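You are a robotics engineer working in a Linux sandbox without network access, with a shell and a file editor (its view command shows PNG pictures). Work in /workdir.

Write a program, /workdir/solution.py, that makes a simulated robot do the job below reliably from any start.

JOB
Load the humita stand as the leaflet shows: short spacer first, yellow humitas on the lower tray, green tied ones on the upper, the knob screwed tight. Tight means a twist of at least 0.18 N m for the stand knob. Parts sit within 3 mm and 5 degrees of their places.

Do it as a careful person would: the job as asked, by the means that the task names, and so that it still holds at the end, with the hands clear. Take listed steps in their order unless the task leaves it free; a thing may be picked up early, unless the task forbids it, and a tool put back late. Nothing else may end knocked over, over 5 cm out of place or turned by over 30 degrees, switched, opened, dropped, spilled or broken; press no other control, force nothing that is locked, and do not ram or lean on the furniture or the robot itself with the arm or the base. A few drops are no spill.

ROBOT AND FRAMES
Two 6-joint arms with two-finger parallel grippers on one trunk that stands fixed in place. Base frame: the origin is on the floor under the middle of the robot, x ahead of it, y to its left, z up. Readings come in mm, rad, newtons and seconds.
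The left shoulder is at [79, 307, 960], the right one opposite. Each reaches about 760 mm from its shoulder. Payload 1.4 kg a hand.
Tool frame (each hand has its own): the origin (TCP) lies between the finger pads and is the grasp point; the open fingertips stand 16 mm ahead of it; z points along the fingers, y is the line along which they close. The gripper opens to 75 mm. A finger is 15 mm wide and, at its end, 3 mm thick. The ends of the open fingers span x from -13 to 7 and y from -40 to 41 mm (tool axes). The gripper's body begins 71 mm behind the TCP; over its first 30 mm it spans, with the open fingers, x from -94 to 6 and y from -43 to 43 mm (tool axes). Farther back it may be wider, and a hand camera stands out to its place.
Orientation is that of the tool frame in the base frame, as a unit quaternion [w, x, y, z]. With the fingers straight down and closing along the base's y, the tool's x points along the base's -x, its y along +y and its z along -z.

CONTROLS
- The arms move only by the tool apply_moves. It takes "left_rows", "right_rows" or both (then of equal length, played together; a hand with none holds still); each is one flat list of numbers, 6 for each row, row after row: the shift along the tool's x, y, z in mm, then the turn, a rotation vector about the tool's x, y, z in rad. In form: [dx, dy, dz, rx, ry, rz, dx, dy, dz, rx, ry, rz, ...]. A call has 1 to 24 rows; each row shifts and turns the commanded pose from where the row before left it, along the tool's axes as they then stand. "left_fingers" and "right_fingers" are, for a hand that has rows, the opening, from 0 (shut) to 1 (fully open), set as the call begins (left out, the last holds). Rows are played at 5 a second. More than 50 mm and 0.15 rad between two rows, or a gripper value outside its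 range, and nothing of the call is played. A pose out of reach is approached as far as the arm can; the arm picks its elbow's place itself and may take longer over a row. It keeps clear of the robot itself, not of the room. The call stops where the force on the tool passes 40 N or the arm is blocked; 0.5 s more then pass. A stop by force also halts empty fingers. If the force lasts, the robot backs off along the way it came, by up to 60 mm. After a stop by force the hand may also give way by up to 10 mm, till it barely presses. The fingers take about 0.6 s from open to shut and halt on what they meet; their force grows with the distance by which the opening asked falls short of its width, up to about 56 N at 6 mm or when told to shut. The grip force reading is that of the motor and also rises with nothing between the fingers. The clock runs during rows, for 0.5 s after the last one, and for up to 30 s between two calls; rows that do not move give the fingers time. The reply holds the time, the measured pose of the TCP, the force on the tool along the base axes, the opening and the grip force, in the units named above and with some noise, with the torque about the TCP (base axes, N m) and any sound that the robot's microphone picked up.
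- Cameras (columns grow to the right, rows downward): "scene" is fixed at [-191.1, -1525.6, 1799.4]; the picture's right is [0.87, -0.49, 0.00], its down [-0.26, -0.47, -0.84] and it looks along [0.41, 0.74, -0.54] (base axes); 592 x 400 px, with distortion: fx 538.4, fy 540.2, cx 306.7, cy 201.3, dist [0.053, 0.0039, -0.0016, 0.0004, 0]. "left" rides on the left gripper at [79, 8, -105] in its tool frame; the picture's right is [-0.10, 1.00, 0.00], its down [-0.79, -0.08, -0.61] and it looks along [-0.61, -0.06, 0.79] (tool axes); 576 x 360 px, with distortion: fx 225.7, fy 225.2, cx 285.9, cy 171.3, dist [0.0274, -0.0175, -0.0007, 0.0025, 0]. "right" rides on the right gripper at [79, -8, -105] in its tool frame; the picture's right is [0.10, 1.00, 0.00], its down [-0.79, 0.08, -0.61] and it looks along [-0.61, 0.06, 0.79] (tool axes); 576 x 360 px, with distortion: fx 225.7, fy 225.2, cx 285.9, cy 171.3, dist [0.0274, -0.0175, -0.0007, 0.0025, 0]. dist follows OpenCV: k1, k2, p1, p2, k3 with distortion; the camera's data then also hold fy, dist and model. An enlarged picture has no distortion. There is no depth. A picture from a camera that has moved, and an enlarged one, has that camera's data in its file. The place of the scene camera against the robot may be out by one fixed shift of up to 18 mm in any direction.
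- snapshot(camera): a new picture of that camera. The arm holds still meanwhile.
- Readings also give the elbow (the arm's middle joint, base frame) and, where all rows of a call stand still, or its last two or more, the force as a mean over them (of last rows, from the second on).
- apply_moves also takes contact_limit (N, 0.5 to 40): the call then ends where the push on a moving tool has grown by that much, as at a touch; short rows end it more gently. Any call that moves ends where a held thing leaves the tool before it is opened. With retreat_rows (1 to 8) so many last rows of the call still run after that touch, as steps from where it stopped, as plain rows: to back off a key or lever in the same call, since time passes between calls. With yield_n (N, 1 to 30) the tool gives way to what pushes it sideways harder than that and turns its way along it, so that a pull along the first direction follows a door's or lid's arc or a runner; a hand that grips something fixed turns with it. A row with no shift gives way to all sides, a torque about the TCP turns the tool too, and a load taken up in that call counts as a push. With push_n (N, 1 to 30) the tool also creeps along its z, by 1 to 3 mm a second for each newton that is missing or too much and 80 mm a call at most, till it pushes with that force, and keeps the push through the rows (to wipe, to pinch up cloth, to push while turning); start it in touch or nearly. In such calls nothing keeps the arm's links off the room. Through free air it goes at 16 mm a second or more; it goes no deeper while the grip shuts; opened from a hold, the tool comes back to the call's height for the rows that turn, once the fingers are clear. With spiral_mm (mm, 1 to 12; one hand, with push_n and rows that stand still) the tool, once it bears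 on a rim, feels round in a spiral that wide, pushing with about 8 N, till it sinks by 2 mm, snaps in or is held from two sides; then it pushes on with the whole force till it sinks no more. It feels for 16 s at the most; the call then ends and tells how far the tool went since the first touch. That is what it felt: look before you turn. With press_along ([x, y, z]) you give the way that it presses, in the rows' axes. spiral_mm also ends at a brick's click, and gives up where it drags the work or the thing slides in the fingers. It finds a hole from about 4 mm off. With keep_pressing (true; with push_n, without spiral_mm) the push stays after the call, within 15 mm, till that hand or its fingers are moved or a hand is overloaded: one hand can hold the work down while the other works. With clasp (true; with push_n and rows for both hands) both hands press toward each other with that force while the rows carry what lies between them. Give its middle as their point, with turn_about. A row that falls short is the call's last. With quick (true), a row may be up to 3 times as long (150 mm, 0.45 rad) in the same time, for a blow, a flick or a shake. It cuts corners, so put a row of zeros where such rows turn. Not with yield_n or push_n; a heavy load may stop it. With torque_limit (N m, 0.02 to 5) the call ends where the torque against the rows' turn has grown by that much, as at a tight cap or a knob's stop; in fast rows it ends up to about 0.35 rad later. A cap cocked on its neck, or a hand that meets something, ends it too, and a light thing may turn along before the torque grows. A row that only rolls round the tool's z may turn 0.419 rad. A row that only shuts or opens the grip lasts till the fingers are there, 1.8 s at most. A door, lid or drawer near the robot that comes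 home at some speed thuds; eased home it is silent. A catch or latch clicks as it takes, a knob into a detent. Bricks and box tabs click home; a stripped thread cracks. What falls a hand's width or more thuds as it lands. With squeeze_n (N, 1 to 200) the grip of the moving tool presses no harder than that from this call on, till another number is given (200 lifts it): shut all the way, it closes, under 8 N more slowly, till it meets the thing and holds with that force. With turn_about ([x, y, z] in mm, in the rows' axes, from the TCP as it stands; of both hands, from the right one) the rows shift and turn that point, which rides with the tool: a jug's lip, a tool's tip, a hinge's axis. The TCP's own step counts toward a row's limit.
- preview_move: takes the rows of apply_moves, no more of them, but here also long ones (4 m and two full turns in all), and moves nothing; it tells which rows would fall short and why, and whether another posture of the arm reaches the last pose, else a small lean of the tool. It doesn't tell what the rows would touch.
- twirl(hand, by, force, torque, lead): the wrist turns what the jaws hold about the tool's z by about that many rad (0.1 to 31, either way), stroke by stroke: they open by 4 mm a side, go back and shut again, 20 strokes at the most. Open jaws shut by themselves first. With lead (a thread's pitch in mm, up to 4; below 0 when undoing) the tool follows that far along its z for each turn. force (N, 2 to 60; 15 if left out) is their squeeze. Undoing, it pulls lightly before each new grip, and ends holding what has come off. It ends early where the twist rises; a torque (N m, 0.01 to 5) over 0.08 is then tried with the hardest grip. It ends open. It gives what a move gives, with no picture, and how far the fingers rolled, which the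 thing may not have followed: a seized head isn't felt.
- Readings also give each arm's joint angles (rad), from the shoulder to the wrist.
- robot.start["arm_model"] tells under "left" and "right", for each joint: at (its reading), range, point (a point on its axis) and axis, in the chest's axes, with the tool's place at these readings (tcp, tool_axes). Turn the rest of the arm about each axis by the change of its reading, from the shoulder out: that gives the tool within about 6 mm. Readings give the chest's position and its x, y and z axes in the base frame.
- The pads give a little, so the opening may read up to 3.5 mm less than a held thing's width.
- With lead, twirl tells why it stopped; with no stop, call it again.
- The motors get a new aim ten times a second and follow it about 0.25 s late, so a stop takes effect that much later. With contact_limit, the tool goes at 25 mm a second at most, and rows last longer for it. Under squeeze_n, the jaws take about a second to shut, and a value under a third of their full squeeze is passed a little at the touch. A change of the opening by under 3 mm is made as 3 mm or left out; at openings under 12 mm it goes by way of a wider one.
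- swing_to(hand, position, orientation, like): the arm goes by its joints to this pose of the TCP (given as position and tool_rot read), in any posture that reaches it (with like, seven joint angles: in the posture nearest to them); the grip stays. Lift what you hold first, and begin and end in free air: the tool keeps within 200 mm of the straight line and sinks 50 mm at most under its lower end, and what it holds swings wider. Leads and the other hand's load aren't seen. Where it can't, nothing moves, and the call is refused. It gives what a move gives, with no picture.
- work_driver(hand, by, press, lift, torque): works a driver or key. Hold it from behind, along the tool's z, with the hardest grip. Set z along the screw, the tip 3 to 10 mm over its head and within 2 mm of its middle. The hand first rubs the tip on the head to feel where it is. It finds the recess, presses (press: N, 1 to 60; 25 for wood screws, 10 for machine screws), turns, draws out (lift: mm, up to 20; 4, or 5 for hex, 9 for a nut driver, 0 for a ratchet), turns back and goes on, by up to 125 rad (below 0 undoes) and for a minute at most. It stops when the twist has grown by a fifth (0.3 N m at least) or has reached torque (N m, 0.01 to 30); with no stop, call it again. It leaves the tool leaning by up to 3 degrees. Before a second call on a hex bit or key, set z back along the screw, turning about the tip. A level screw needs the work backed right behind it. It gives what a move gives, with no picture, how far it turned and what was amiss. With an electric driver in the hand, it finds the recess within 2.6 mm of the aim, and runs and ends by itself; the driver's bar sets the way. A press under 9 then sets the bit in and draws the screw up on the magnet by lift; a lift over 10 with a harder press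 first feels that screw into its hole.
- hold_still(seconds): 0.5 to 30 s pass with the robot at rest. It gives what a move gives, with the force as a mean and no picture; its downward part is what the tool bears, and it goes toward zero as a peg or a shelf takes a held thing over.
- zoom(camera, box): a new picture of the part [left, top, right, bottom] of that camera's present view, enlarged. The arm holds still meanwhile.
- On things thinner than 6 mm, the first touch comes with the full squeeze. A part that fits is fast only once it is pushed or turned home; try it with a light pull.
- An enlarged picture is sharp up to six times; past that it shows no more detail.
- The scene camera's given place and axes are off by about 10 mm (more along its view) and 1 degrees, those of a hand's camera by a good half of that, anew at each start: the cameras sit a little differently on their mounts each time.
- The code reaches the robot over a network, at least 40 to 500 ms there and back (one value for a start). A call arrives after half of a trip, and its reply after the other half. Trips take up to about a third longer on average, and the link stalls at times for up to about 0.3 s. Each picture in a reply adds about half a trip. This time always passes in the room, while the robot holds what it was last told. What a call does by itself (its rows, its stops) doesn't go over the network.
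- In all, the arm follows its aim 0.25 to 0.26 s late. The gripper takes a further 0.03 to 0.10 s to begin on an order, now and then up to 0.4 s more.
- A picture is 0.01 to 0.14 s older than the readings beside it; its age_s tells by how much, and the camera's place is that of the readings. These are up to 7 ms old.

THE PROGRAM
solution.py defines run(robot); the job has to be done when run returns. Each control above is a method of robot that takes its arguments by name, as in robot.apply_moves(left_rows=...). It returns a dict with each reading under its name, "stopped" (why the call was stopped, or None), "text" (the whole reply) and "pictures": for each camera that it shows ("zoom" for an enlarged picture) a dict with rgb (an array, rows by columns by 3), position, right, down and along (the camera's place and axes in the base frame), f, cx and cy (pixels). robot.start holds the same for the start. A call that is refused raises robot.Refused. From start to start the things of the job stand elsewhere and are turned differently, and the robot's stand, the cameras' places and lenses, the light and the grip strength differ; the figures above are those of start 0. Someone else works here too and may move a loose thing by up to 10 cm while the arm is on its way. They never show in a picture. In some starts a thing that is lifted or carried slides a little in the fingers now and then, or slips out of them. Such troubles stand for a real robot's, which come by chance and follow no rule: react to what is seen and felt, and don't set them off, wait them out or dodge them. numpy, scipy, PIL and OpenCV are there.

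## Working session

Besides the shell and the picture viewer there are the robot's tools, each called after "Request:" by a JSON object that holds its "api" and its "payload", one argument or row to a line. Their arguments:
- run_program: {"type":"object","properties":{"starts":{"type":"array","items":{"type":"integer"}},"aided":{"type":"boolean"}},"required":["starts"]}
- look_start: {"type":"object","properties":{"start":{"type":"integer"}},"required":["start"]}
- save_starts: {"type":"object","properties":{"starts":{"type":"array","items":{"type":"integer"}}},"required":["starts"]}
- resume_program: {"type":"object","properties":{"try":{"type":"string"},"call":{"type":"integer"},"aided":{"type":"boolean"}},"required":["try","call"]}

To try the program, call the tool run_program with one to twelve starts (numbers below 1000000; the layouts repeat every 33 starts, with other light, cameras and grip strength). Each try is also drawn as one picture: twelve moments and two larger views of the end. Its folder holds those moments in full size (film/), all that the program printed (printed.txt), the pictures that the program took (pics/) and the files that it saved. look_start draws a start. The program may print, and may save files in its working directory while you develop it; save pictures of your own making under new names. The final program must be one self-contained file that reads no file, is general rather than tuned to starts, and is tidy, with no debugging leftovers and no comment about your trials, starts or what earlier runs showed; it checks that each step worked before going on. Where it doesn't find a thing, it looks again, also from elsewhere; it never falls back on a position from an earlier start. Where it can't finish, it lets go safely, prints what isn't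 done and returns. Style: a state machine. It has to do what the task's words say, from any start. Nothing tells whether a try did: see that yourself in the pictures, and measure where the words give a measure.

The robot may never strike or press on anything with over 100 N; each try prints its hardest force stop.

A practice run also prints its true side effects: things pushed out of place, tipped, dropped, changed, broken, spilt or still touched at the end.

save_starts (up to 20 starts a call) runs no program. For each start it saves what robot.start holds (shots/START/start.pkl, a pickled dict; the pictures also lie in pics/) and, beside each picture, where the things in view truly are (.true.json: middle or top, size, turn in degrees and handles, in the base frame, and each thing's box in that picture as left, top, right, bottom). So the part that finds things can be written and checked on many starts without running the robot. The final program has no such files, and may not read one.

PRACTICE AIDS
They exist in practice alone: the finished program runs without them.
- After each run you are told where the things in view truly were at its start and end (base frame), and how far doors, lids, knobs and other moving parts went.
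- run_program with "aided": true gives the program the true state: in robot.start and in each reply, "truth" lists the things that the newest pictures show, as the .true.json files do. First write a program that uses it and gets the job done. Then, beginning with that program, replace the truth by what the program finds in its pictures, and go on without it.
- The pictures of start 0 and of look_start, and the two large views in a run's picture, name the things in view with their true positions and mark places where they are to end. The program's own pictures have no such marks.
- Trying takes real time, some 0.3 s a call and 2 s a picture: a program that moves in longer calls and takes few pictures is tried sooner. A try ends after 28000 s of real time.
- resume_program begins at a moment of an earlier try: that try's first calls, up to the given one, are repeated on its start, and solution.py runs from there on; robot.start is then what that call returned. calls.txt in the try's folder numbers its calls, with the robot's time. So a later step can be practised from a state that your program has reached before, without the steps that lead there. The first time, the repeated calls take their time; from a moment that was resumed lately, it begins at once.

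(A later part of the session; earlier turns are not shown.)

```bash
cd /workdir && cat src/p5*
```

```text
# ---------------------------------------------------------------- colours and outlines

def ramp(x, zero, one):
    return np.clip((x - zero) / (one - zero), 0, 1)


def log_colours(rgb):
    """Red and blue against green, and the green itself, as logarithms."""
    red, green, blue = np.moveaxis(np.log(cv2.GaussianBlur(rgb.astype('f4'), (0, 0), 0.7) + 4), -1, 0)
    return np.dstack([red - green, blue - green, green])


def table_colour(views):
    """Log colours of the table's teal top, which all other colours are measured against."""
    c = np.vstack([log_colours(v.rgb)[::3, ::3].reshape(-1, 3) for v in views])
    tealness = c[:, 1] - c[:, 0]
    return np.median(c[(tealness > 0.7 * np.percentile(tealness, 90)) & (c[:, 2] > 3.6)], 0)


def hand_mask(view):
    """Where the picture shows the hand itself, or something else that is known to bar the view."""
    body = np.c_[tuple(grid((-94, 8), (-47, 47), (-92, -58)))]
    hand = [apply(view.tool, p) for p in (finger_points(view.width, 1), finger_points(view.width, -1), body)]
    mask = np.zeros(view.rgb.shape[:2], 'u1')
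    for points in hand + view.screens:
        points = points[view.depth(points) > 5]
        if len(points):
            cv2.fillConvexPoly(mask, cv2.convexHull(view.project(points).astype('i4')), 1)
    return cv2.distanceTransform(1 - mask, cv2.DIST_L2, 3) < 0.024 * view.f


def layer(view, name):
    """How much each pixel looks like one material, 0 to 1; not a number where the hand is in the way.

    The layer 'any' holds the picture's own colours, for edges between any two materials."""
    if not view.layers:
        red, blue, light = np.moveaxis(log_colours(view.rgb) - view.arm.table_colour, -1, 0)
        hue = red + 0.3 * blue
        yellow = ramp(blue, -0.27, -0.43) * ramp(hue, 0.17, 0.26) * ramp(hue, 0.44, 0.37)
        green = ramp(blue, -0.17, -0.35) * ramp(hue, 0.27, 0.19)
        string = ramp(blue, -0.17, -0.28) * ramp(hue, 0.38, 0.32) * ramp(blue, -0.46, -0.38)
        wood = ramp(blue, -0.2, -0.32) * ramp(hue, 0.37, 0.44)
        plain = ramp(red + 0.5 * np.maximum(0, -0.8 - light), 0.12, 0.28)
        dark = plain * ramp(light, -0.3, -0.65) * ramp(blue, -0.35, -0.2)
        steel = plain * (1 - dark) * (1 - np.maximum(np.maximum(yellow, green), 0.6 * wood))
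        layers = {'yellow humita': yellow, 'green humita': np.maximum(green, string), 'wood': wood,
                  'bare': (1 - plain) * ramp(blue, -0.3, -0.14), 'steel': steel, 'dark': dark,
                  'black': (dark + plain * ramp(blue, -0.3, -0.15)) / 2}
        layers['covered'] = 1 - layers['bare']
        hand = hand_mask(view)
        view.layers = {key: np.where(hand, np.nan, image).astype('f4') for key, image in layers.items()}
        view.layers['any'] = np.where(hand[..., None], np.nan, np.dstack([red, blue, light]) * 1.5).astype('f4')
    return view.layers[name]


def sample(view, image, points):
    uv = view.project(points).astype('f4')
    return cv2.remap(image, uv[..., 0], uv[..., 1], cv2.INTER_LINEAR, borderValue=(np.nan,) * 3)


def outline(view, cloud, count=70):
    """Points along the silhouette of a convex cloud, with outward normals across the line of sight."""
    uv = view.project(cloud)
    first = cv2.convexHull(uv.astype('f4'), returnPoints=False)[:, 0]
    second = np.roll(first, -1)
    length = norm(uv[second] - uv[first], axis=1)
    ends = np.cumsum(length)
    marks = (np.arange(count) + 0.5) / count * ends[-1]
    k = np.searchsorted(ends, marks)
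    edge = cloud[second[k]] - cloud[first[k]]
    points = cloud[second[k]] - edge * ((ends[k] - marks) / length[k])[:, None]
    normals = np.cross(edge, points - view.eye)
    normals *= np.sign(((points - cloud.mean(0)) * normals).sum(1, keepdims=True))
    return points, normals / (norm(normals, axis=1, keepdims=True) + 1e-9)


def find_edges(view, image, points, normals, reach):
    """Along each normal: where the image falls most steeply, and by how much (not a number if unseen)."""
    half = max(0.5, 1.3 * view.depth(points).mean() / view.f, reach / 8)
    along = np.arange(-reach - half, reach + half * 1.01, half / 3)
    profile = sample(view, image, points[:, None] + along[:, None] * normals[:, None])
    fall, along = profile[:, :-6] - profile[:, 6:], along[3:-3]
    fall, buried = (norm(fall, axis=2), False) if image.ndim == 3 else (fall, (profile > 0.7).all(1))
    seen = np.isfinite(fall[:, np.abs(along) < min(reach, 2.5) + half / 3]).all(1) & np.logical_not(buried)
    fall = np.nan_to_num(fall)
    best = (fall * np.exp(-0.5 * (along / reach) ** 2)).argmax(1)
    share = np.maximum(fall, 0) ** 2 * (np.abs(along - along[best, None]) < 1.4 * half) + 1e-9
    return (share * along).sum(1) / share.sum(1), np.where(seen, fall[np.arange(len(best)), best], np.nan)


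def fit_outline(views, parts, T, spread, reach=6.0, slack=0.35):
    """Move a model till its outlines lie on the pictures' edges.

    parts: (cloud in the model's frame, layer, +1 if that layer lies inside the outline, else -1).
    spread: how far the pose may be off, along and about the model's axes.
    Returns the pose, the share of the visible outline that an edge bears out, and the visible share."""
    start, x, spread = T, np.zeros(6), np.array(spread, float)
    for reach in np.maximum(reach * np.array([1, 0.8, 0.5, 0.3, 0.2, 0.2]), 3 * slack):
        rows, offsets, falls, doubts = [], [], [], []
        for view, (cloud, name, sign) in itertools.product(views, parts):
            points, normals = outline(view, apply(T, cloud))
            offset, fall = find_edges(view, layer(view, name), points, sign * normals, reach)
            local = normals @ T[:3, :3] * sign
            rows.append(np.c_[local, np.cross(apply(inv(T), points), local)])
            offsets.append(offset)
            falls.append(fall)
            doubts.append(np.hypot(slack, 0.002 * view.depth(points)))
        A, b, fall, doubt = (np.concatenate(v) for v in (rows, offsets, falls, doubts))
        strength, step = ramp(np.nan_to_num(fall), 0.12, 0.4), np.zeros(6)
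        for width in reach * np.array([1, 0.6, 0.4, 0.3]):
            w = strength / (1 + ((b - A @ step) / np.maximum(width, 1.5 * doubt)) ** 2) ** 2 / doubt ** 2 / 6
            step = np.linalg.solve(A.T @ (A * w[:, None]) + np.diag(spread ** -2), A.T @ (w * b) - x / spread ** 2)
        x += step
        T = start @ pose(x[:3], x[3:])
    seen = np.isfinite(fall)
    good = (strength > 0.3) & (np.abs(b - A @ step) < 2.5 * doubt)
    return T, good.sum() / max(seen.sum(), 1), seen.mean()


def slab(*levels):
    """Cloud of rounded rectangles, each given by half length, half width, corner radius and height."""
    a = deg(np.arange(0, 91, 22.5))
    return np.array([(sx * (l - r + r * np.cos(t)), sy * (w - r + r * np.sin(t)), z)
                     for l, w, r, z in levels for sx in (1, -1) for sy in (1, -1) for t in a])


# What each kind of thing shows to a camera.
HUMITA_SHAPE = slab((42.2, 13.5, 8, 0), (44.9, 17.1, 6.4, 1.5), (45, 19.9, 6.1, 4), (44.4, 22, 9, 8),
                    (43.4, 21, 5.5, 13), (40.8, 21.2, 12.6, 18), (35.8, 18.4, 13.7, 22), (16.7, 3.7, 3.7, 25))
OUTLINES = {'foot': [(ring(69.8, 9.5, 96), 'covered', 1)],
            'tray': [(ring(118, 8, 96), 'covered', 1)],
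            'board': [(slab((160, 52.5, 1, 0), (160, 52.5, 1, 6)), 'wood', 1)],
            'knob': [(np.vstack([ring(17.6, 17), ring(17.6, 30), ring(15, 33)]), 'black', 1),
                     (np.vstack([ring(10.7, 0), ring(10.7, 17)]), 'black', 1)],
            'short spacer': [(ring(12.2, 22), 'steel', 1), (ring(7.6, 22), 'steel', -1)],
            'long spacer': [(ring(12.2, 36), 'steel', 1), (ring(7.6, 36), 'steel', -1)],
            'yellow humita': [(HUMITA_SHAPE, 'yellow humita', 1)],
            'green humita': [(HUMITA_SHAPE, 'green humita', 1)]}
# The same against a background of any colour.
RIMS = {'knob': [(OUTLINES['knob'][0][0], 'any', 1), (OUTLINES['knob'][1][0], 'any', 1)],
        **{kind: [(cloud, 'any', 1) for cloud, _, _ in OUTLINES[kind]] for kind in SPACERS},
        **{kind: OUTLINES[kind] for kind in HUMITAS}}
# Seen from above at a height: bands of distance from the footprint's edge, their layer and their weight.
LOOKS = {'foot': (9, [(-70, -4, 'covered', 1), (5, 18, 'covered', -1), (-70, -4, 'wood', -0.3)]),
         'tray': (5, [(-119, -6, 'steel', 1), (6, 24, 'steel', -0.5), (6, 24, 'covered', -0.5)]),
         'board': (6, [(-14, -2, 'wood', 1.4), (3, 14, 'wood', -1.4)]),
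         'knob': (26, [(-18, -3, 'dark', 1), (8, 16, 'dark', -1)]),
         'short spacer': (22, [(-4, 0, 'steel', 1.3), (-12, -6, 'steel', -0.5), (3, 10, 'steel', -0.9)]),
         'long spacer': (36, [(-4, 0, 'steel', 1.3), (-12, -6, 'steel', -0.5), (3, 10, 'steel', -0.9)]),
         'yellow humita': (15, [(-22, -3, 'yellow humita', 1), (5, 12, 'yellow humita', -0.8)]),
         'green humita': (15, [(-22, -3, 'green humita', 1), (5, 12, 'green humita', -0.8)])}


class TopView:
    """Several pictures merged into maps of a part of the table."""

    def __init__(self, views, low, high, cell=2.0):
        self.views, self.cell, self.maps, self.fits = views, cell, {}, {}
        self.xs, self.ys = np.arange(low[0], high[0], cell), np.arange(low[1], high[1], cell)
        self.points = np.stack(np.meshgrid(self.xs, self.ys), -1).astype('f4')

    def map(self, name, height):
        if (name, height) not in self.maps:
            points = np.dstack([self.points, np.full(self.points.shape[:2], TABLE + height, 'f4')])
            total, weights = 0, 1e-4
            for view in self.views:
                values = sample(view, layer(view, name), points)
                weight = np.isfinite(values) * view.sharpness(points) ** 2
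                total, weights = total + np.nan_to_num(values) * weight, weights + weight
            self.maps[name, height] = (total / weights).astype('f4')
        return self.maps[name, height]

    def likeness(self, kind):
        """For each cell: how much it looks like the middle of such a thing, and at which yaw."""
        if kind not in self.fits:
            (a, b, r, _), (height, bands) = SHAPES[kind][0], LOOKS[kind]
            cells = int((np.hypot(a, b) + r + 24) / self.cell)
            offsets = np.stack(np.meshgrid(*[np.arange(-cells, cells + 1) * self.cell] * 2), -1)
            yaws = deg(np.arange(70, 111, 2) if kind == 'board' else np.arange(0, 180, 10) if a else [0])
            scores = []
            for yaw in yaws:
                away = side_gaps(offsets, (0, 0, yaw, a, b, r, 0))[..., 0]
                kernels = {}
                for inner, outer, name, weight in bands:
                    band = (away >= inner) & (away <= outer)
                    kernels[name] = kernels.get(name, 0) + weight * band / band.sum()
                scores.append(sum(cv2.filter2D(self.map(name, height), -1, kernel, borderType=cv2.BORDER_CONSTANT)
                                  for name, kernel in kernels.items()))
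            self.fits[kind] = np.max(scores, 0), yaws[np.argmax(scores, 0)]
        return self.fits[kind]

    def candidates(self, kind, allowed, count):
        """Likely places of such a thing, the best first: (x, y, yaw, likeness)."""
        score, yaw = self.likeness(kind)
        score, places = score * allowed, []
        while len(places) < count and score.max() > 0.2:
            at = np.unravel_index(score.argmax(), score.shape)
            places.append((*self.points[at], yaw[at], score[at]))
            score = score * (side_gaps(self.points, places[-1][:3] + SHAPES[kind][0])[..., 0] > 6)
        return places

    def table_outline(self):
        """Corners of the table top, as far as it is seen."""
        bare = cv2.morphologyEx((self.map('bare', 0) > 0.8).astype('u1'), cv2.MORPH_OPEN, np.ones((7, 7)))
        _, labels, stats, _ = cv2.connectedComponentsWithStats(bare)
        largest = 1 + stats[1:, cv2.CC_STAT_AREA].argmax()
        return cv2.approxPolyDP(cv2.convexHull(self.points[labels == largest]), 5, True)[:, 0].astype(float)


def best_views(views, thing, count):
    """The pictures that show a thing most sharply."""
    points = apply(thing.pose, thing.rim(min(thing.height, 25)))[None]
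    merits = [np.isfinite(sample(v, layer(v, 'bare'), points)).mean() ** 3 * v.sharpness(points).mean()
              for v in views]
    return [views[k] for k in np.argsort(merits)[::-1][:count] if merits[k] > 0.25 * max(merits)]


def measure(world, views, kind, T, reach=7.0):
    """Pose of a thing that rests on something near pose T, and how well the pictures bear it out."""
    for reach in (reach, 3.0):
        z, tipped = world.support(kind, T)
        T = upright(*T[:2, 3], z, yaw_of(T))
        spread = [10, 10, 1.2 if tipped else 0.5, 0.15 if tipped else 0.01, 0.06 if tipped else 0.01,
                  0.3 if SHAPES[kind][0][0] else 1e-4]
        T, borne_out, visible = fit_outline(views, OUTLINES[kind], T, spread, reach)
    return T, borne_out * min(1, visible / 0.3)


def find_things(world, top, kind, count):
    """Up to count things of one kind that the world doesn't hold yet, each with its merit."""
    solid = [p for t in world.things if t.kind != 'board' for p in t.prisms()[:1]] + BODY_PRISMS
    allowed = (side_gaps(top.points, solid).min(-1) > 8) & (world.inside_table(top.points) > 0)
    found = []
    for x, y, yaw, likeness in top.candidates(kind, allowed, count + 3) if count else ():
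        views = best_views(top.views, Thing(kind, upright(x, y, TABLE, yaw)), 4)
        if views:
            T, borne_out = measure(world, views, kind, upright(x, y, TABLE, yaw))
            if borne_out > 0.45 and all(norm(T[:2, 3] - t.xy) > 20 for t, _ in found):
                found.append((Thing(kind, T), borne_out + likeness))
    return sorted(found, key=lambda f: -f[1])[:count]



# ---------------------------------------------------------------- the top of the rod

ROD_SQUARE = 128.0


def rod_edges(eye, lowest):
    """Edges of the rod above a height that show from an eye in the foot's frame, as pairs of ends."""
    bearing = np.arctan2(eye[1], eye[0])
    edges = [apply(spin(2, bearing), [(0, y, max(131, lowest + 2)), (0, y, 144)]) for y in (-4, 4)]
    tip, collar = ring(3, ROD_TOP, 16), apply(spin(2, bearing - np.pi / 2), ring(4, 144, 16)[1:8])
    edges += list(zip(tip, np.roll(tip, 1, 0))) + list(zip(collar, collar[1:]))
    for face in spin(2, np.arange(4) * np.pi / 2):
        x, y, z = apply(inv(face), eye)
        lines = [[(5, 5, ROD_SQUARE), (5, 5, lowest)]] if max(x, y) > 5 else []
        if lowest > ROD_SQUARE:
            break
        if 2 * x + z - ROD_SQUARE > 0.2 * norm([x, y]):
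            lines += [[(5, -5, ROD_SQUARE), (5, 5, ROD_SQUARE)], [(4, -4, 130), (4, 4, 130)]]
        if max(x, y) > 5:
            lines += [[(5, 5, ROD_SQUARE), (4, 4, 130)]]
        edges += [apply(face, line) for line in lines]
    return np.array(edges)


def find_rod(views, T, lowest, yaws, reach=3.0):
    """The foot's pose from the rod's top, trying the given changes of yaw, and how clearly the edges showed."""
    cell, half, middle = 0.125, 34.0, apply(T, (0, 0, 134))
    axis, span = np.arange(-half, half, cell), int(reach / cell)
    scores, planes = [], []
    for view in views:
        plane = shift(*middle - view.eye) @ view.camera
        image = view.flatten(np.log(view.rgb.astype('f4') + 10), plane, axis, axis, (np.nan,) * 3)
        dx, dy = (cv2.Sobel(cv2.GaussianBlur(image, (0, 0), 1.4), cv2.CV_32F, *order) for order in ((1, 0), (0, 1)))
        maps = []
        for a in np.arange(12) * np.pi / 12:
            across = norm(dy * np.cos(a) - dx * np.sin(a), axis=2) - norm(dx * np.cos(a) + dy * np.sin(a), axis=2)
            maps.append(np.nan_to_num(across / (np.abs(across) + 0.3)))
        votes = np.zeros((len(yaws), 2 * span + 1, 2 * span + 1), 'f4')
        for k, yaw in enumerate(yaws):
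            F = T @ spin(2, yaw)
            ends = (view.project(apply(F, rod_edges(apply(inv(F), view.eye), lowest))) - view.project(middle))
            for a, b in ends * view.depth(middle) / view.f:
                count = int(norm(b - a) / 0.6) + 1
                edge = maps[int(round(np.arctan2(*(b - a)[::-1]) / np.pi * 12)) % 12]
                for x, y in np.round((a + np.outer(np.arange(count) + 0.5, b - a) / count + half) / cell).astype(int):
                    votes[k] += (edge[y - span:y + span + 1, x - span:x + span + 1] - 0.1) * norm(b - a) / count
        scores.append(votes)
        planes.append(plane)
    total = sum(votes.max((1, 2)) for votes in scores)
    best = total.argmax()
    rows, offsets = [UP / 0.4, (0.1, 0, 0), (0, 0.1, 0)], [0, 0, 0]
    for votes, plane, view in zip(scores, planes, views):
        y, x = np.unravel_index(votes[best].argmax(), votes[best].shape)
        ray = (middle - view.eye) / view.depth(middle)
        for k, offset in enumerate(((x - span) * cell, (y - span) * cell)):
            rows.append((plane[:3, k] - plane[:3, 2] * (ray @ plane[:3, k])) / 0.3)
            offsets.append(offset / 0.3)
    near = np.maximum(total - 0.9 * total[best], 0) * (np.abs(wrap(yaws - yaws[best], np.pi / 2)) < deg(8)) + 1e-9
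    yaw = yaws[best] + np.average(wrap(yaws - yaws[best], np.pi / 2), weights=near)
    move = np.linalg.lstsq(np.array(rows), offsets, rcond=None)[0]
    length = norm(np.diff(rod_edges(apply(inv(T), views[0].eye), lowest), axis=1), axis=2).sum()
    return shift(*move) @ T @ spin(2, yaw), total[best] / len(views) / length
```

```bash
cd /workdir && cat src/p6*
```

```text
# ---------------------------------------------------------------- planning

PINCH = np.array([-1.0, 0.0, 9.0])      # the middle of the fingertips' pads
# Width between the fingers, height of their lowest corner, squeeze, weight, preferred tilt.
Grip = collections.namedtuple('Grip', 'width corner squeeze weight tilt')
GRIPS = {'foot': Grip(10, 96, 60, 9.5, 40), 'tray': Grip(27, 9, 60, 3.1, 42),
         'short spacer': Grip(24, 5, 30, 0.4, 42), 'long spacer': Grip(24, 13, 30, 0.6, 25),
         'knob': Grip(35, 15, 30, 0.3, 25),
         'yellow humita': Grip(44, 7.5, 4.5, 0.8, 10), 'green humita': Grip(44, 7.5, 4.5, 0.8, 10)}
# The leaflet's order, with the height at which each part sits on the stand.
STEPS = [('short spacer', 14.0), ('tray', 36.0), ('yellow humita', 36.0 + TRAY_FLOOR), ('long spacer', 66.0),
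         ('tray', 102.0), ('green humita', 102.0 + TRAY_FLOOR), ('knob', 132.0)]
POCKETS = spin(2, np.arange(4) * np.pi / 2) @ upright(74.5, 0, TRAY_FLOOR, np.pi / 2)
NEVER = 1000.0
TRAYS_APART = 252.0     # from here on, one tray can pass another
Transfer = collections.namedtuple('Transfer', 'cost arm thing grasp target')


def level(T):
    return upright(T[0, 3], T[1, 3], T[2, 3], yaw_of(T))


def turns(kind):
    """The turns about the vertical that leave such a thing looking the same."""
    count = 2 if kind in HUMITAS else 4 if kind in ('foot', 'tray') else 24
    return spin(2, np.arange(count) * 2 * np.pi / count)


def lean(grasp):
    """How far the fingers lean from the vertical of the thing that they hold."""
    return np.arctan2(-grasp[..., 2, 0], -grasp[..., 2, 2])


def lane(a, b, radius):
    """The prism that a disc sweeps on its way between two places."""
    return (*(a + b) / 2, np.arctan2(*(b - a)[::-1]), norm(b - a) / 2, 0, radius, 0)


def over_rod(seat):
    """The pose at which a part that is to sit here waits above the rod's tip."""
    return shift(z=TABLE + ROD_TOP + 7 - seat[..., 2, 3]) @ seat


def release_pose(kind, seat, grasp):
    """How far a part can be lowered on the rod before the rod's tip nears the hand's body."""
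    tilt = lean(grasp)
    free = (64 - 5 * np.abs(np.sin(tilt))) / np.maximum(np.cos(tilt), 0.1)
    pinch = grasp[..., 2, :3] @ PINCH + grasp[..., 2, 3]
    return shift(z=np.maximum(0, TABLE + ROD_TOP - free - pinch - seat[..., 2, 3])) @ seat


def reach_cost(arm, T):
    """How awkward tool poses are for an arm."""
    q = arm.cal.joints(T)
    room = np.delete(np.minimum(q - Q_MIN, Q_MAX - q), 2, -1).min(-1)
    elbow, body = q[..., 2], body_gap(arm.side, q)
    return (np.maximum(0, 1.0 - elbow) ** 2 * 4 + np.maximum(0, Q_MIN[2] + 0.05 - elbow) * 25
            + np.maximum(0, 0.2 - room) ** 2 * 15 + 0.15 * q[..., 4] ** 2 + 0.05 * q[..., 5] ** 2
            + np.maximum(0, 25 - body) ** 2 / 200
            + NEVER * ((room < 0.02) | (elbow < 0.38) | (elbow > Q_MAX[2] - 0.1) | (body < 8)))


def crowding_cost(world, arm, T, opening):
    """How near the arm comes to other things, at these tool poses and on its way down to them."""
    spheres = arm_spheres(arm.side, T, opening)
    flat = [TABLE_PRISM] + [t.prisms()[0] for t in world.of('board', 'tray', 'foot')]
    tall = [p for p in world.prisms() if p not in flat + BODY_PRISMS]
    fingers = 10 * len(FINGER)
    tips, rest = gaps(spheres[..., :fingers, :], flat).min(-1), gaps(spheres[..., fingers:, :], flat).min(-1)
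    others = np.minimum(gaps(spheres, tall).min(-1), rest)
    return np.maximum(0, 14 - others) ** 2 / 60 + NEVER * ((others < 3) | (tips < 0.5))


def openings(kind):
    """Openings for taking a thing: the usual one and a close one."""
    return GRIPS[kind].width + 20, GRIPS[kind].width + 9


def grasps(world, arm, thing):
    """The grasps by which an arm can take a thing from where it is, with their costs."""
    grip, frame = GRIPS[thing.kind], level(thing.pose)
    count = 2 if thing.kind in HUMITAS else 24
    azimuth, tilt, extra = grid(np.arange(count) * 2 * np.pi / count,
                                deg(np.arange(-20, 71 if thing.kind == 'foot' else 61, 5)), [0, 3.5])
    height = grip.corner + extra + 7 * np.cos(tilt) + np.where(tilt > 0, 8, -12) * np.sin(tilt)
    options = shift(z=height) @ pointing(azimuth, tilt) @ shift(*-PINCH)
    cost = reach_cost(arm, frame @ options) + ((tilt - deg(grip.tilt)) / deg(35)) ** 2 * 0.5 + 0.15 * extra
    if thing.kind == 'foot':
        cost += 0.8 * np.abs(wrap(azimuth, np.pi / 2))
    options, cost = options[cost < NEVER], cost[cost < NEVER]
    if len(cost):
        others = world.changed([thing])
        wide, close = (crowding_cost(others, arm, frame @ options, opening) for opening in openings(thing.kind))
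        cost += np.minimum(wide, close + 0.7)
    return options[cost < NEVER], cost[cost < NEVER]


def best_placing(world, arm, thing, options, cost, targets, on_rod=False):
    """The cheapest of these grasps together with one of the target poses, or None."""
    targets = (np.reshape(targets, (-1, 1, 4, 4)) @ turns(thing.kind)).reshape(-1, 4, 4)
    which, where = grid(np.arange(len(options)), np.arange(len(targets)))
    toward = (targets[where, :3, :3] @ options[which, :3, 1:2])[..., 0]
    ahead = np.cross(targets[where, :3, 3] - shoulder(arm.side), toward)[:, 2] > -150
    which, where = which[ahead], where[ahead]
    if not len(which):
        return None
    low = high = targets[where]
    if on_rod:
        low, high = release_pose(thing.kind, low, options[which]), over_rod(low)
    else:
        high = shift(z=15) @ low
    cost = cost[which] + np.maximum(reach_cost(arm, low @ options[which]), reach_cost(arm, high @ options[which]))
    order = np.argsort(cost)[:150]
    order = order[cost[order] < NEVER]
    if not len(order):
        return None
    stack = [t for t in world.of('foot', 'tray', *SPACERS) if on_rod and norm(t.xy - targets[0, :2, 3]) < 10]
    cost = cost[order] + crowding_cost(world.changed([thing] + stack), arm,
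                                       shift(z=4) @ low[order] @ options[which[order]], openings(thing.kind)[1])
    best = order[cost.argmin()]
    return Transfer(cost.min(), arm, thing, options[which[best]], targets[where[best]]) if cost.min() < NEVER else None


def cheapest(transfers):
    return min(filter(None, transfers), key=lambda t: t.cost, default=None)


def direct(world, arms, thing, targets, on_rod=False):
    """The best way to bring a thing to one of the targets in one go, or None."""
    return cheapest(best_placing(world, arm, thing, *grasps(world, arm, thing), targets, on_rod) for arm in arms)


def free_places(world, thing, keep_out):
    """Poses at which a thing could be put down, with the room round each."""
    yaws = deg(np.arange(0, 180, 15)) if thing.kind in HUMITAS else [0.0]
    x, y, yaw = grid(np.arange(200, world.back, 15.0), np.arange(-660, 661, 15.0), yaws)
    near = np.hypot(x - 60, np.abs(y) - 300)
    keep = (near > 230) & (near < 640) & (world.inside_table(np.c_[x, y]) > 30)
    places = upright(x[keep], y[keep], TABLE, yaw[keep])
    rim = apply(places, thing.rim()[::2])
    solid = [p for t in world.things if t is not thing and t.kind != 'board' for p in t.prisms()[:1]]
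    room = np.minimum(side_gaps(rim, solid + keep_out).min((1, 2)), world.inside_table(rim).min(1) + 5)
    room = np.minimum(room, side_gaps(places[:, :2, 3], solid + keep_out).min(1))
    boards = side_gaps(rim, [b.prisms()[0] for b in world.of('board')] + BODY_PRISMS).min(2)
    on_board = boards.max(1) < (2 if thing.kind in HUMITAS else -5)
    places[on_board, 2, 3] += 6
    good = (room > 14) & (on_board | (boards.min(1) > 7))
    return places[good], room[good]


def set_aside(world, arms, thing, keep_out, onward):
    """The best way to put a thing down elsewhere; onward(thing) is the cost of going on from there."""
    places, room = free_places(world, thing, keep_out)
    holds = {arm: grasps(world, arm, thing) for arm in arms}
    found = []
    for first, second in itertools.product([arm for arm in arms if len(holds[arm][1])], arms):
        guess = np.maximum(0, 35 - room) / 15 + norm(places[:, :2, 3] - thing.xy, axis=1) / 500
        for arm in (first, second):
            way = places[:, :2, 3] - shoulder(arm.side)[:2]
            askew = wrap(yaw_of(places) - np.arctan2(way[:, 1], way[:, 0]), np.pi) * (thing.kind in HUMITAS)
            guess += np.maximum(0, norm(way, axis=1) + 70 * askew ** 2 - 480) ** 2 / 6000 + 0.2 * askew ** 2
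        for _ in range(6):
            if not len(guess) or guess.min() > 12:
                break
            k = guess.argmin()
            transfer = best_placing(world, first, thing, *holds[first], places[k])
            if transfer:
                cost = transfer.cost + max(0, 35 - room[k]) / 15 + norm(places[k, :2, 3] - thing.xy) / 500
                found.append(transfer._replace(cost=cost + onward(Thing(thing.kind, transfer.target))))
            guess[norm(places[:, :2, 3] - places[k, :2, 3], axis=1) < 40] = NEVER
    best = cheapest(found)
    return best if best and best.cost < NEVER else None


DETOUR = 3.0        # what one more transfer is worth


class Plan:
    """Chooses each next transfer for a stand that is to be loaded at a given spot."""

    def __init__(self, world, arms, spot):
        self.world, self.arms, self.spot = world, arms, spot

    def step(self):
        """The index of the leaflet's step that is due; one past the last when all parts are on."""
        needed = collections.Counter()
        for k, (kind, _) in enumerate(STEPS):
            needed[kind] += 4 if kind in HUMITAS else 1
            if sum(t.fitted for t in self.world.of(kind)) < needed[kind]:
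                return k
        return len(STEPS)

    def targets(self, kind):
        """The free places on the stand for the next thing of this kind."""
        trays = sorted((t for t in self.world.of('tray') if t.fitted), key=lambda t: t.pose[2, 3])
        height = [z for k, z in STEPS if k == kind][len(trays) if kind == 'tray' else 0]
        if kind not in HUMITAS:
            return np.array([self.spot @ shift(z=height)])
        tier = HUMITAS.index(kind)
        tray = level(trays[tier].pose) if tier < len(trays) else self.spot @ shift(z=height - TRAY_FLOOR)
        return np.array([T for T in tray @ POCKETS
                         if all(norm(t.xy - T[:2, 3]) > 30 for t in self.world.of(kind) if t.fitted)])

    def world_for(self, kind):
        """The world with as much of the stand as will be there when such a thing is due."""
        stand = [Thing('foot', self.spot)]
        if kind not in ('short spacer', 'tray'):
            stand.append(Thing('tray', self.spot @ shift(z=116 if kind in ('green humita', 'knob') else 52)))
        return self.world.changed(self.world.of('foot') + [t for t in self.world.things if t.fitted], stand)

    def keep_out(self, kind):
        """Where such a thing may not lie: at the stand's spot, and on the foot's way there."""
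        return [(*self.spot[:2, 3], 0, 0, 0, 85 if kind == 'short spacer' else 125, 0)] + [
            lane(foot.xy, self.spot[:2, 3], 80) for foot in self.world.loose('foot')]

    def onward(self, thing, source):
        """The cost of taking a thing from its place to the stand, when its turn has come."""
        holds = [(arm, *grasps(self.world_for(thing.kind).changed([source]), arm, thing)) for arm in self.arms]
        costs = []
        for target in self.targets(thing.kind):
            transfer = cheapest(best_placing(World(back=self.world.back), arm, thing, options, cost, target,
                                             thing.kind not in HUMITAS) for arm, options, cost in holds)
            costs.append(transfer.cost if transfer else NEVER)
        if any(len(cost) for _, _, cost in holds) and min(costs) >= NEVER:
            return 3 * DETOUR
        return min(costs)

    def aside(self, thing, keep_out=()):
        return set_aside(self.world, self.arms, thing, self.keep_out(thing.kind) + list(keep_out),
                         lambda moved: self.onward(moved, thing))

    def in_the_way(self):
        """Things that lie where the stand will be, or that could not be taken once it is there."""
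        found = []
        for thing in self.world.loose(*SMALL):
            if side_gaps(apply(thing.pose, thing.rim()), self.keep_out(thing.kind)).min() < 5:
                found.append(thing)
            else:
                alone = self.world_for(thing.kind).changed(self.world.loose(*SMALL))
                now = self.world.changed(self.world.loose(*SMALL))
                later, sooner = (min(grasps(w, arm, thing)[1].min(initial=NEVER) for arm in self.arms)
                                 for w in (alone, now))
                if later > sooner + 2 * DETOUR:
                    found.append(thing)
        return found

    def within_reach(self, thing, without=()):
        return any(len(grasps(self.world.changed(without), arm, thing)[1]) for arm in self.arms)

    def unblock(self, things):
        """Set aside a neighbour that keeps the hand from one of these things."""
        for thing in things:
            neighbours = [t for t in self.world.loose(*SMALL) if t is not thing and norm(t.xy - thing.xy) < 260]
            if self.within_reach(thing) or not self.within_reach(thing, neighbours):
                continue
            for group in itertools.chain(*(itertools.combinations(neighbours, count) for count in (1, 2))):
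                if self.within_reach(thing, group):
                    transfer = cheapest(self.aside(t, [(*thing.xy, 0, 0, 0, 200, 0)]) for t in group)
                    if transfer:
                        return transfer
        raise Trouble('no way to move the ' + things[0].kind)

    def bring(self, things, targets):
        """The next transfer that brings one of these things to a target, and whether it gets there."""
        kind = things[0].kind
        on_rod = kind not in HUMITAS
        best = cheapest(direct(self.world, self.arms, t, targets, on_rod) for t in things)
        if best and best.cost < 2 * DETOUR:
            return best, True

        def onward(thing, source):
            transfer = direct(self.world.changed([source]), self.arms, thing, targets, on_rod)
            return transfer.cost if transfer else NEVER

        relay = cheapest(set_aside(self.world, self.arms, t, self.keep_out(kind), lambda moved: onward(moved, t))
                         for t in things)
        if best and (not relay or best.cost < relay.cost + DETOUR):
            return best, True
        return relay or self.unblock(things), False

    def placing_foot(self):
        """The next transfer toward having the foot at its spot, and whether it is that last one."""
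        things = sorted(self.in_the_way(), key=lambda t: t.xy[0])
        if things:
            return next(filter(None, map(self.aside, things)), None) or self.unblock(things), False
        foot, = self.world.of('foot')
        transfer = direct(self.world, self.arms, foot, self.spot)
        return (transfer, True) if transfer else (self.unblock([foot]), False)

    def loading(self):
        """The next transfer toward the leaflet's step that is due, and whether it ends on the stand."""
        kind = STEPS[self.step()][0]
        targets = self.targets(kind)
        away = [min(norm(T[:3, 3] - shoulder(arm.side)) for arm in self.arms) for T in targets]
        things = self.world.loose(kind)
        beneath = [t for t in things if kind == 'tray' and norm(t.xy - self.spot[:2, 3]) < TRAYS_APART]
        return self.bring(beneath or things, targets[np.argmax(away)])


def rehearse(world, arms, spot, limit):
    """The cost of the whole job with the stand at this spot, as far as it stays under a limit."""
    world = World([copy.copy(t) for t in world.things], world.back, world.corners)
    plan, total = Plan(world, arms, spot), 0.0
    try:
        while total < limit and plan.step() < len(STEPS):
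            transfer, arrives = plan.placing_foot() if world.loose('foot') else plan.loading()
            transfer.thing.pose, transfer.thing.fitted = transfer.target, arrives
            total += transfer.cost + DETOUR
            TRACE.append((transfer, arrives))
    except Trouble as why:
        TRACE.append(str(why))
    return total if plan.step() == len(STEPS) else NEVER - plan.step()


def stand_spots(world, arms):
    """Spots for the stand, the most promising first."""
    x, y = grid(np.arange(250, world.back, 8.0), np.arange(-640, 641, 8.0))
    xy = np.c_[x, y]
    away = np.array([norm(xy - shoulder(arm.side)[:2], axis=1) for arm in arms])
    trays = np.sort(np.array([norm(xy - t.xy, axis=1) for t in world.of('tray')]), 0)
    good = (world.inside_table(xy) > 80) & (trays[0] > 205) & (trays[1] > 255) & (away.min(0) < 600)
    xy, away = xy[good], away[:, good]
    ways = np.linspace(xy, world.of('foot')[0].xy, 12, endpoint=False)
    good = side_gaps(ways, [t.prisms()[0] for t in world.of('board', 'tray')]).min((0, 2)) > 78
    xy, away, ways = xy[good], away[:, good], ways[:, good]
    guess = (np.maximum(0, away.min(0) - 440) ** 2 + np.maximum(0, 400 - away.min(0)) ** 2) / 900
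    for thing in world.of(*SMALL, 'tray'):
        far = np.array([norm(thing.xy - shoulder(arm.side)[:2]) for arm in arms])[:, None]
        limits = (580, 540) if thing.kind in HUMITAS else (700, 630)
        relayed = ((far > limits[0]) | (away > limits[1])).all(0)
        apart = side_gaps(ways, thing.prisms()[0])[..., 0]
        blocking = ((apart[0] < 130) | (apart.min(0) < 85)) & (thing.kind != 'tray')
        guess += (relayed | blocking) * DETOUR * (4 if thing.kind == 'tray' else 1.5)
    while len(guess) and guess.min() < NEVER:
        k = guess.argmin()
        bearings = np.array([np.arctan2(*(xy[k] - shoulder(arm.side)[:2])[::-1]) for arm in arms])
        share = np.exp(-np.maximum(0, away[:, k] - away[:, k].min()) / 60)
        yield upright(*xy[k], TABLE, np.angle((share * np.exp(4j * bearings)).sum()) / 4 + np.pi / 4)
        guess[norm(xy - xy[k], axis=1) < 45] = NEVER


def choose_spot(world, arms):
    best, least = None, NEVER + 1
    for count, spot in enumerate(itertools.islice(stand_spots(world, arms), 12)):
        if count > 3 and least < NEVER / 2:
            break
        cost = rehearse(world, arms, spot, min(least, 130))
        if cost < least:
            best, least = spot, cost
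    return best
```

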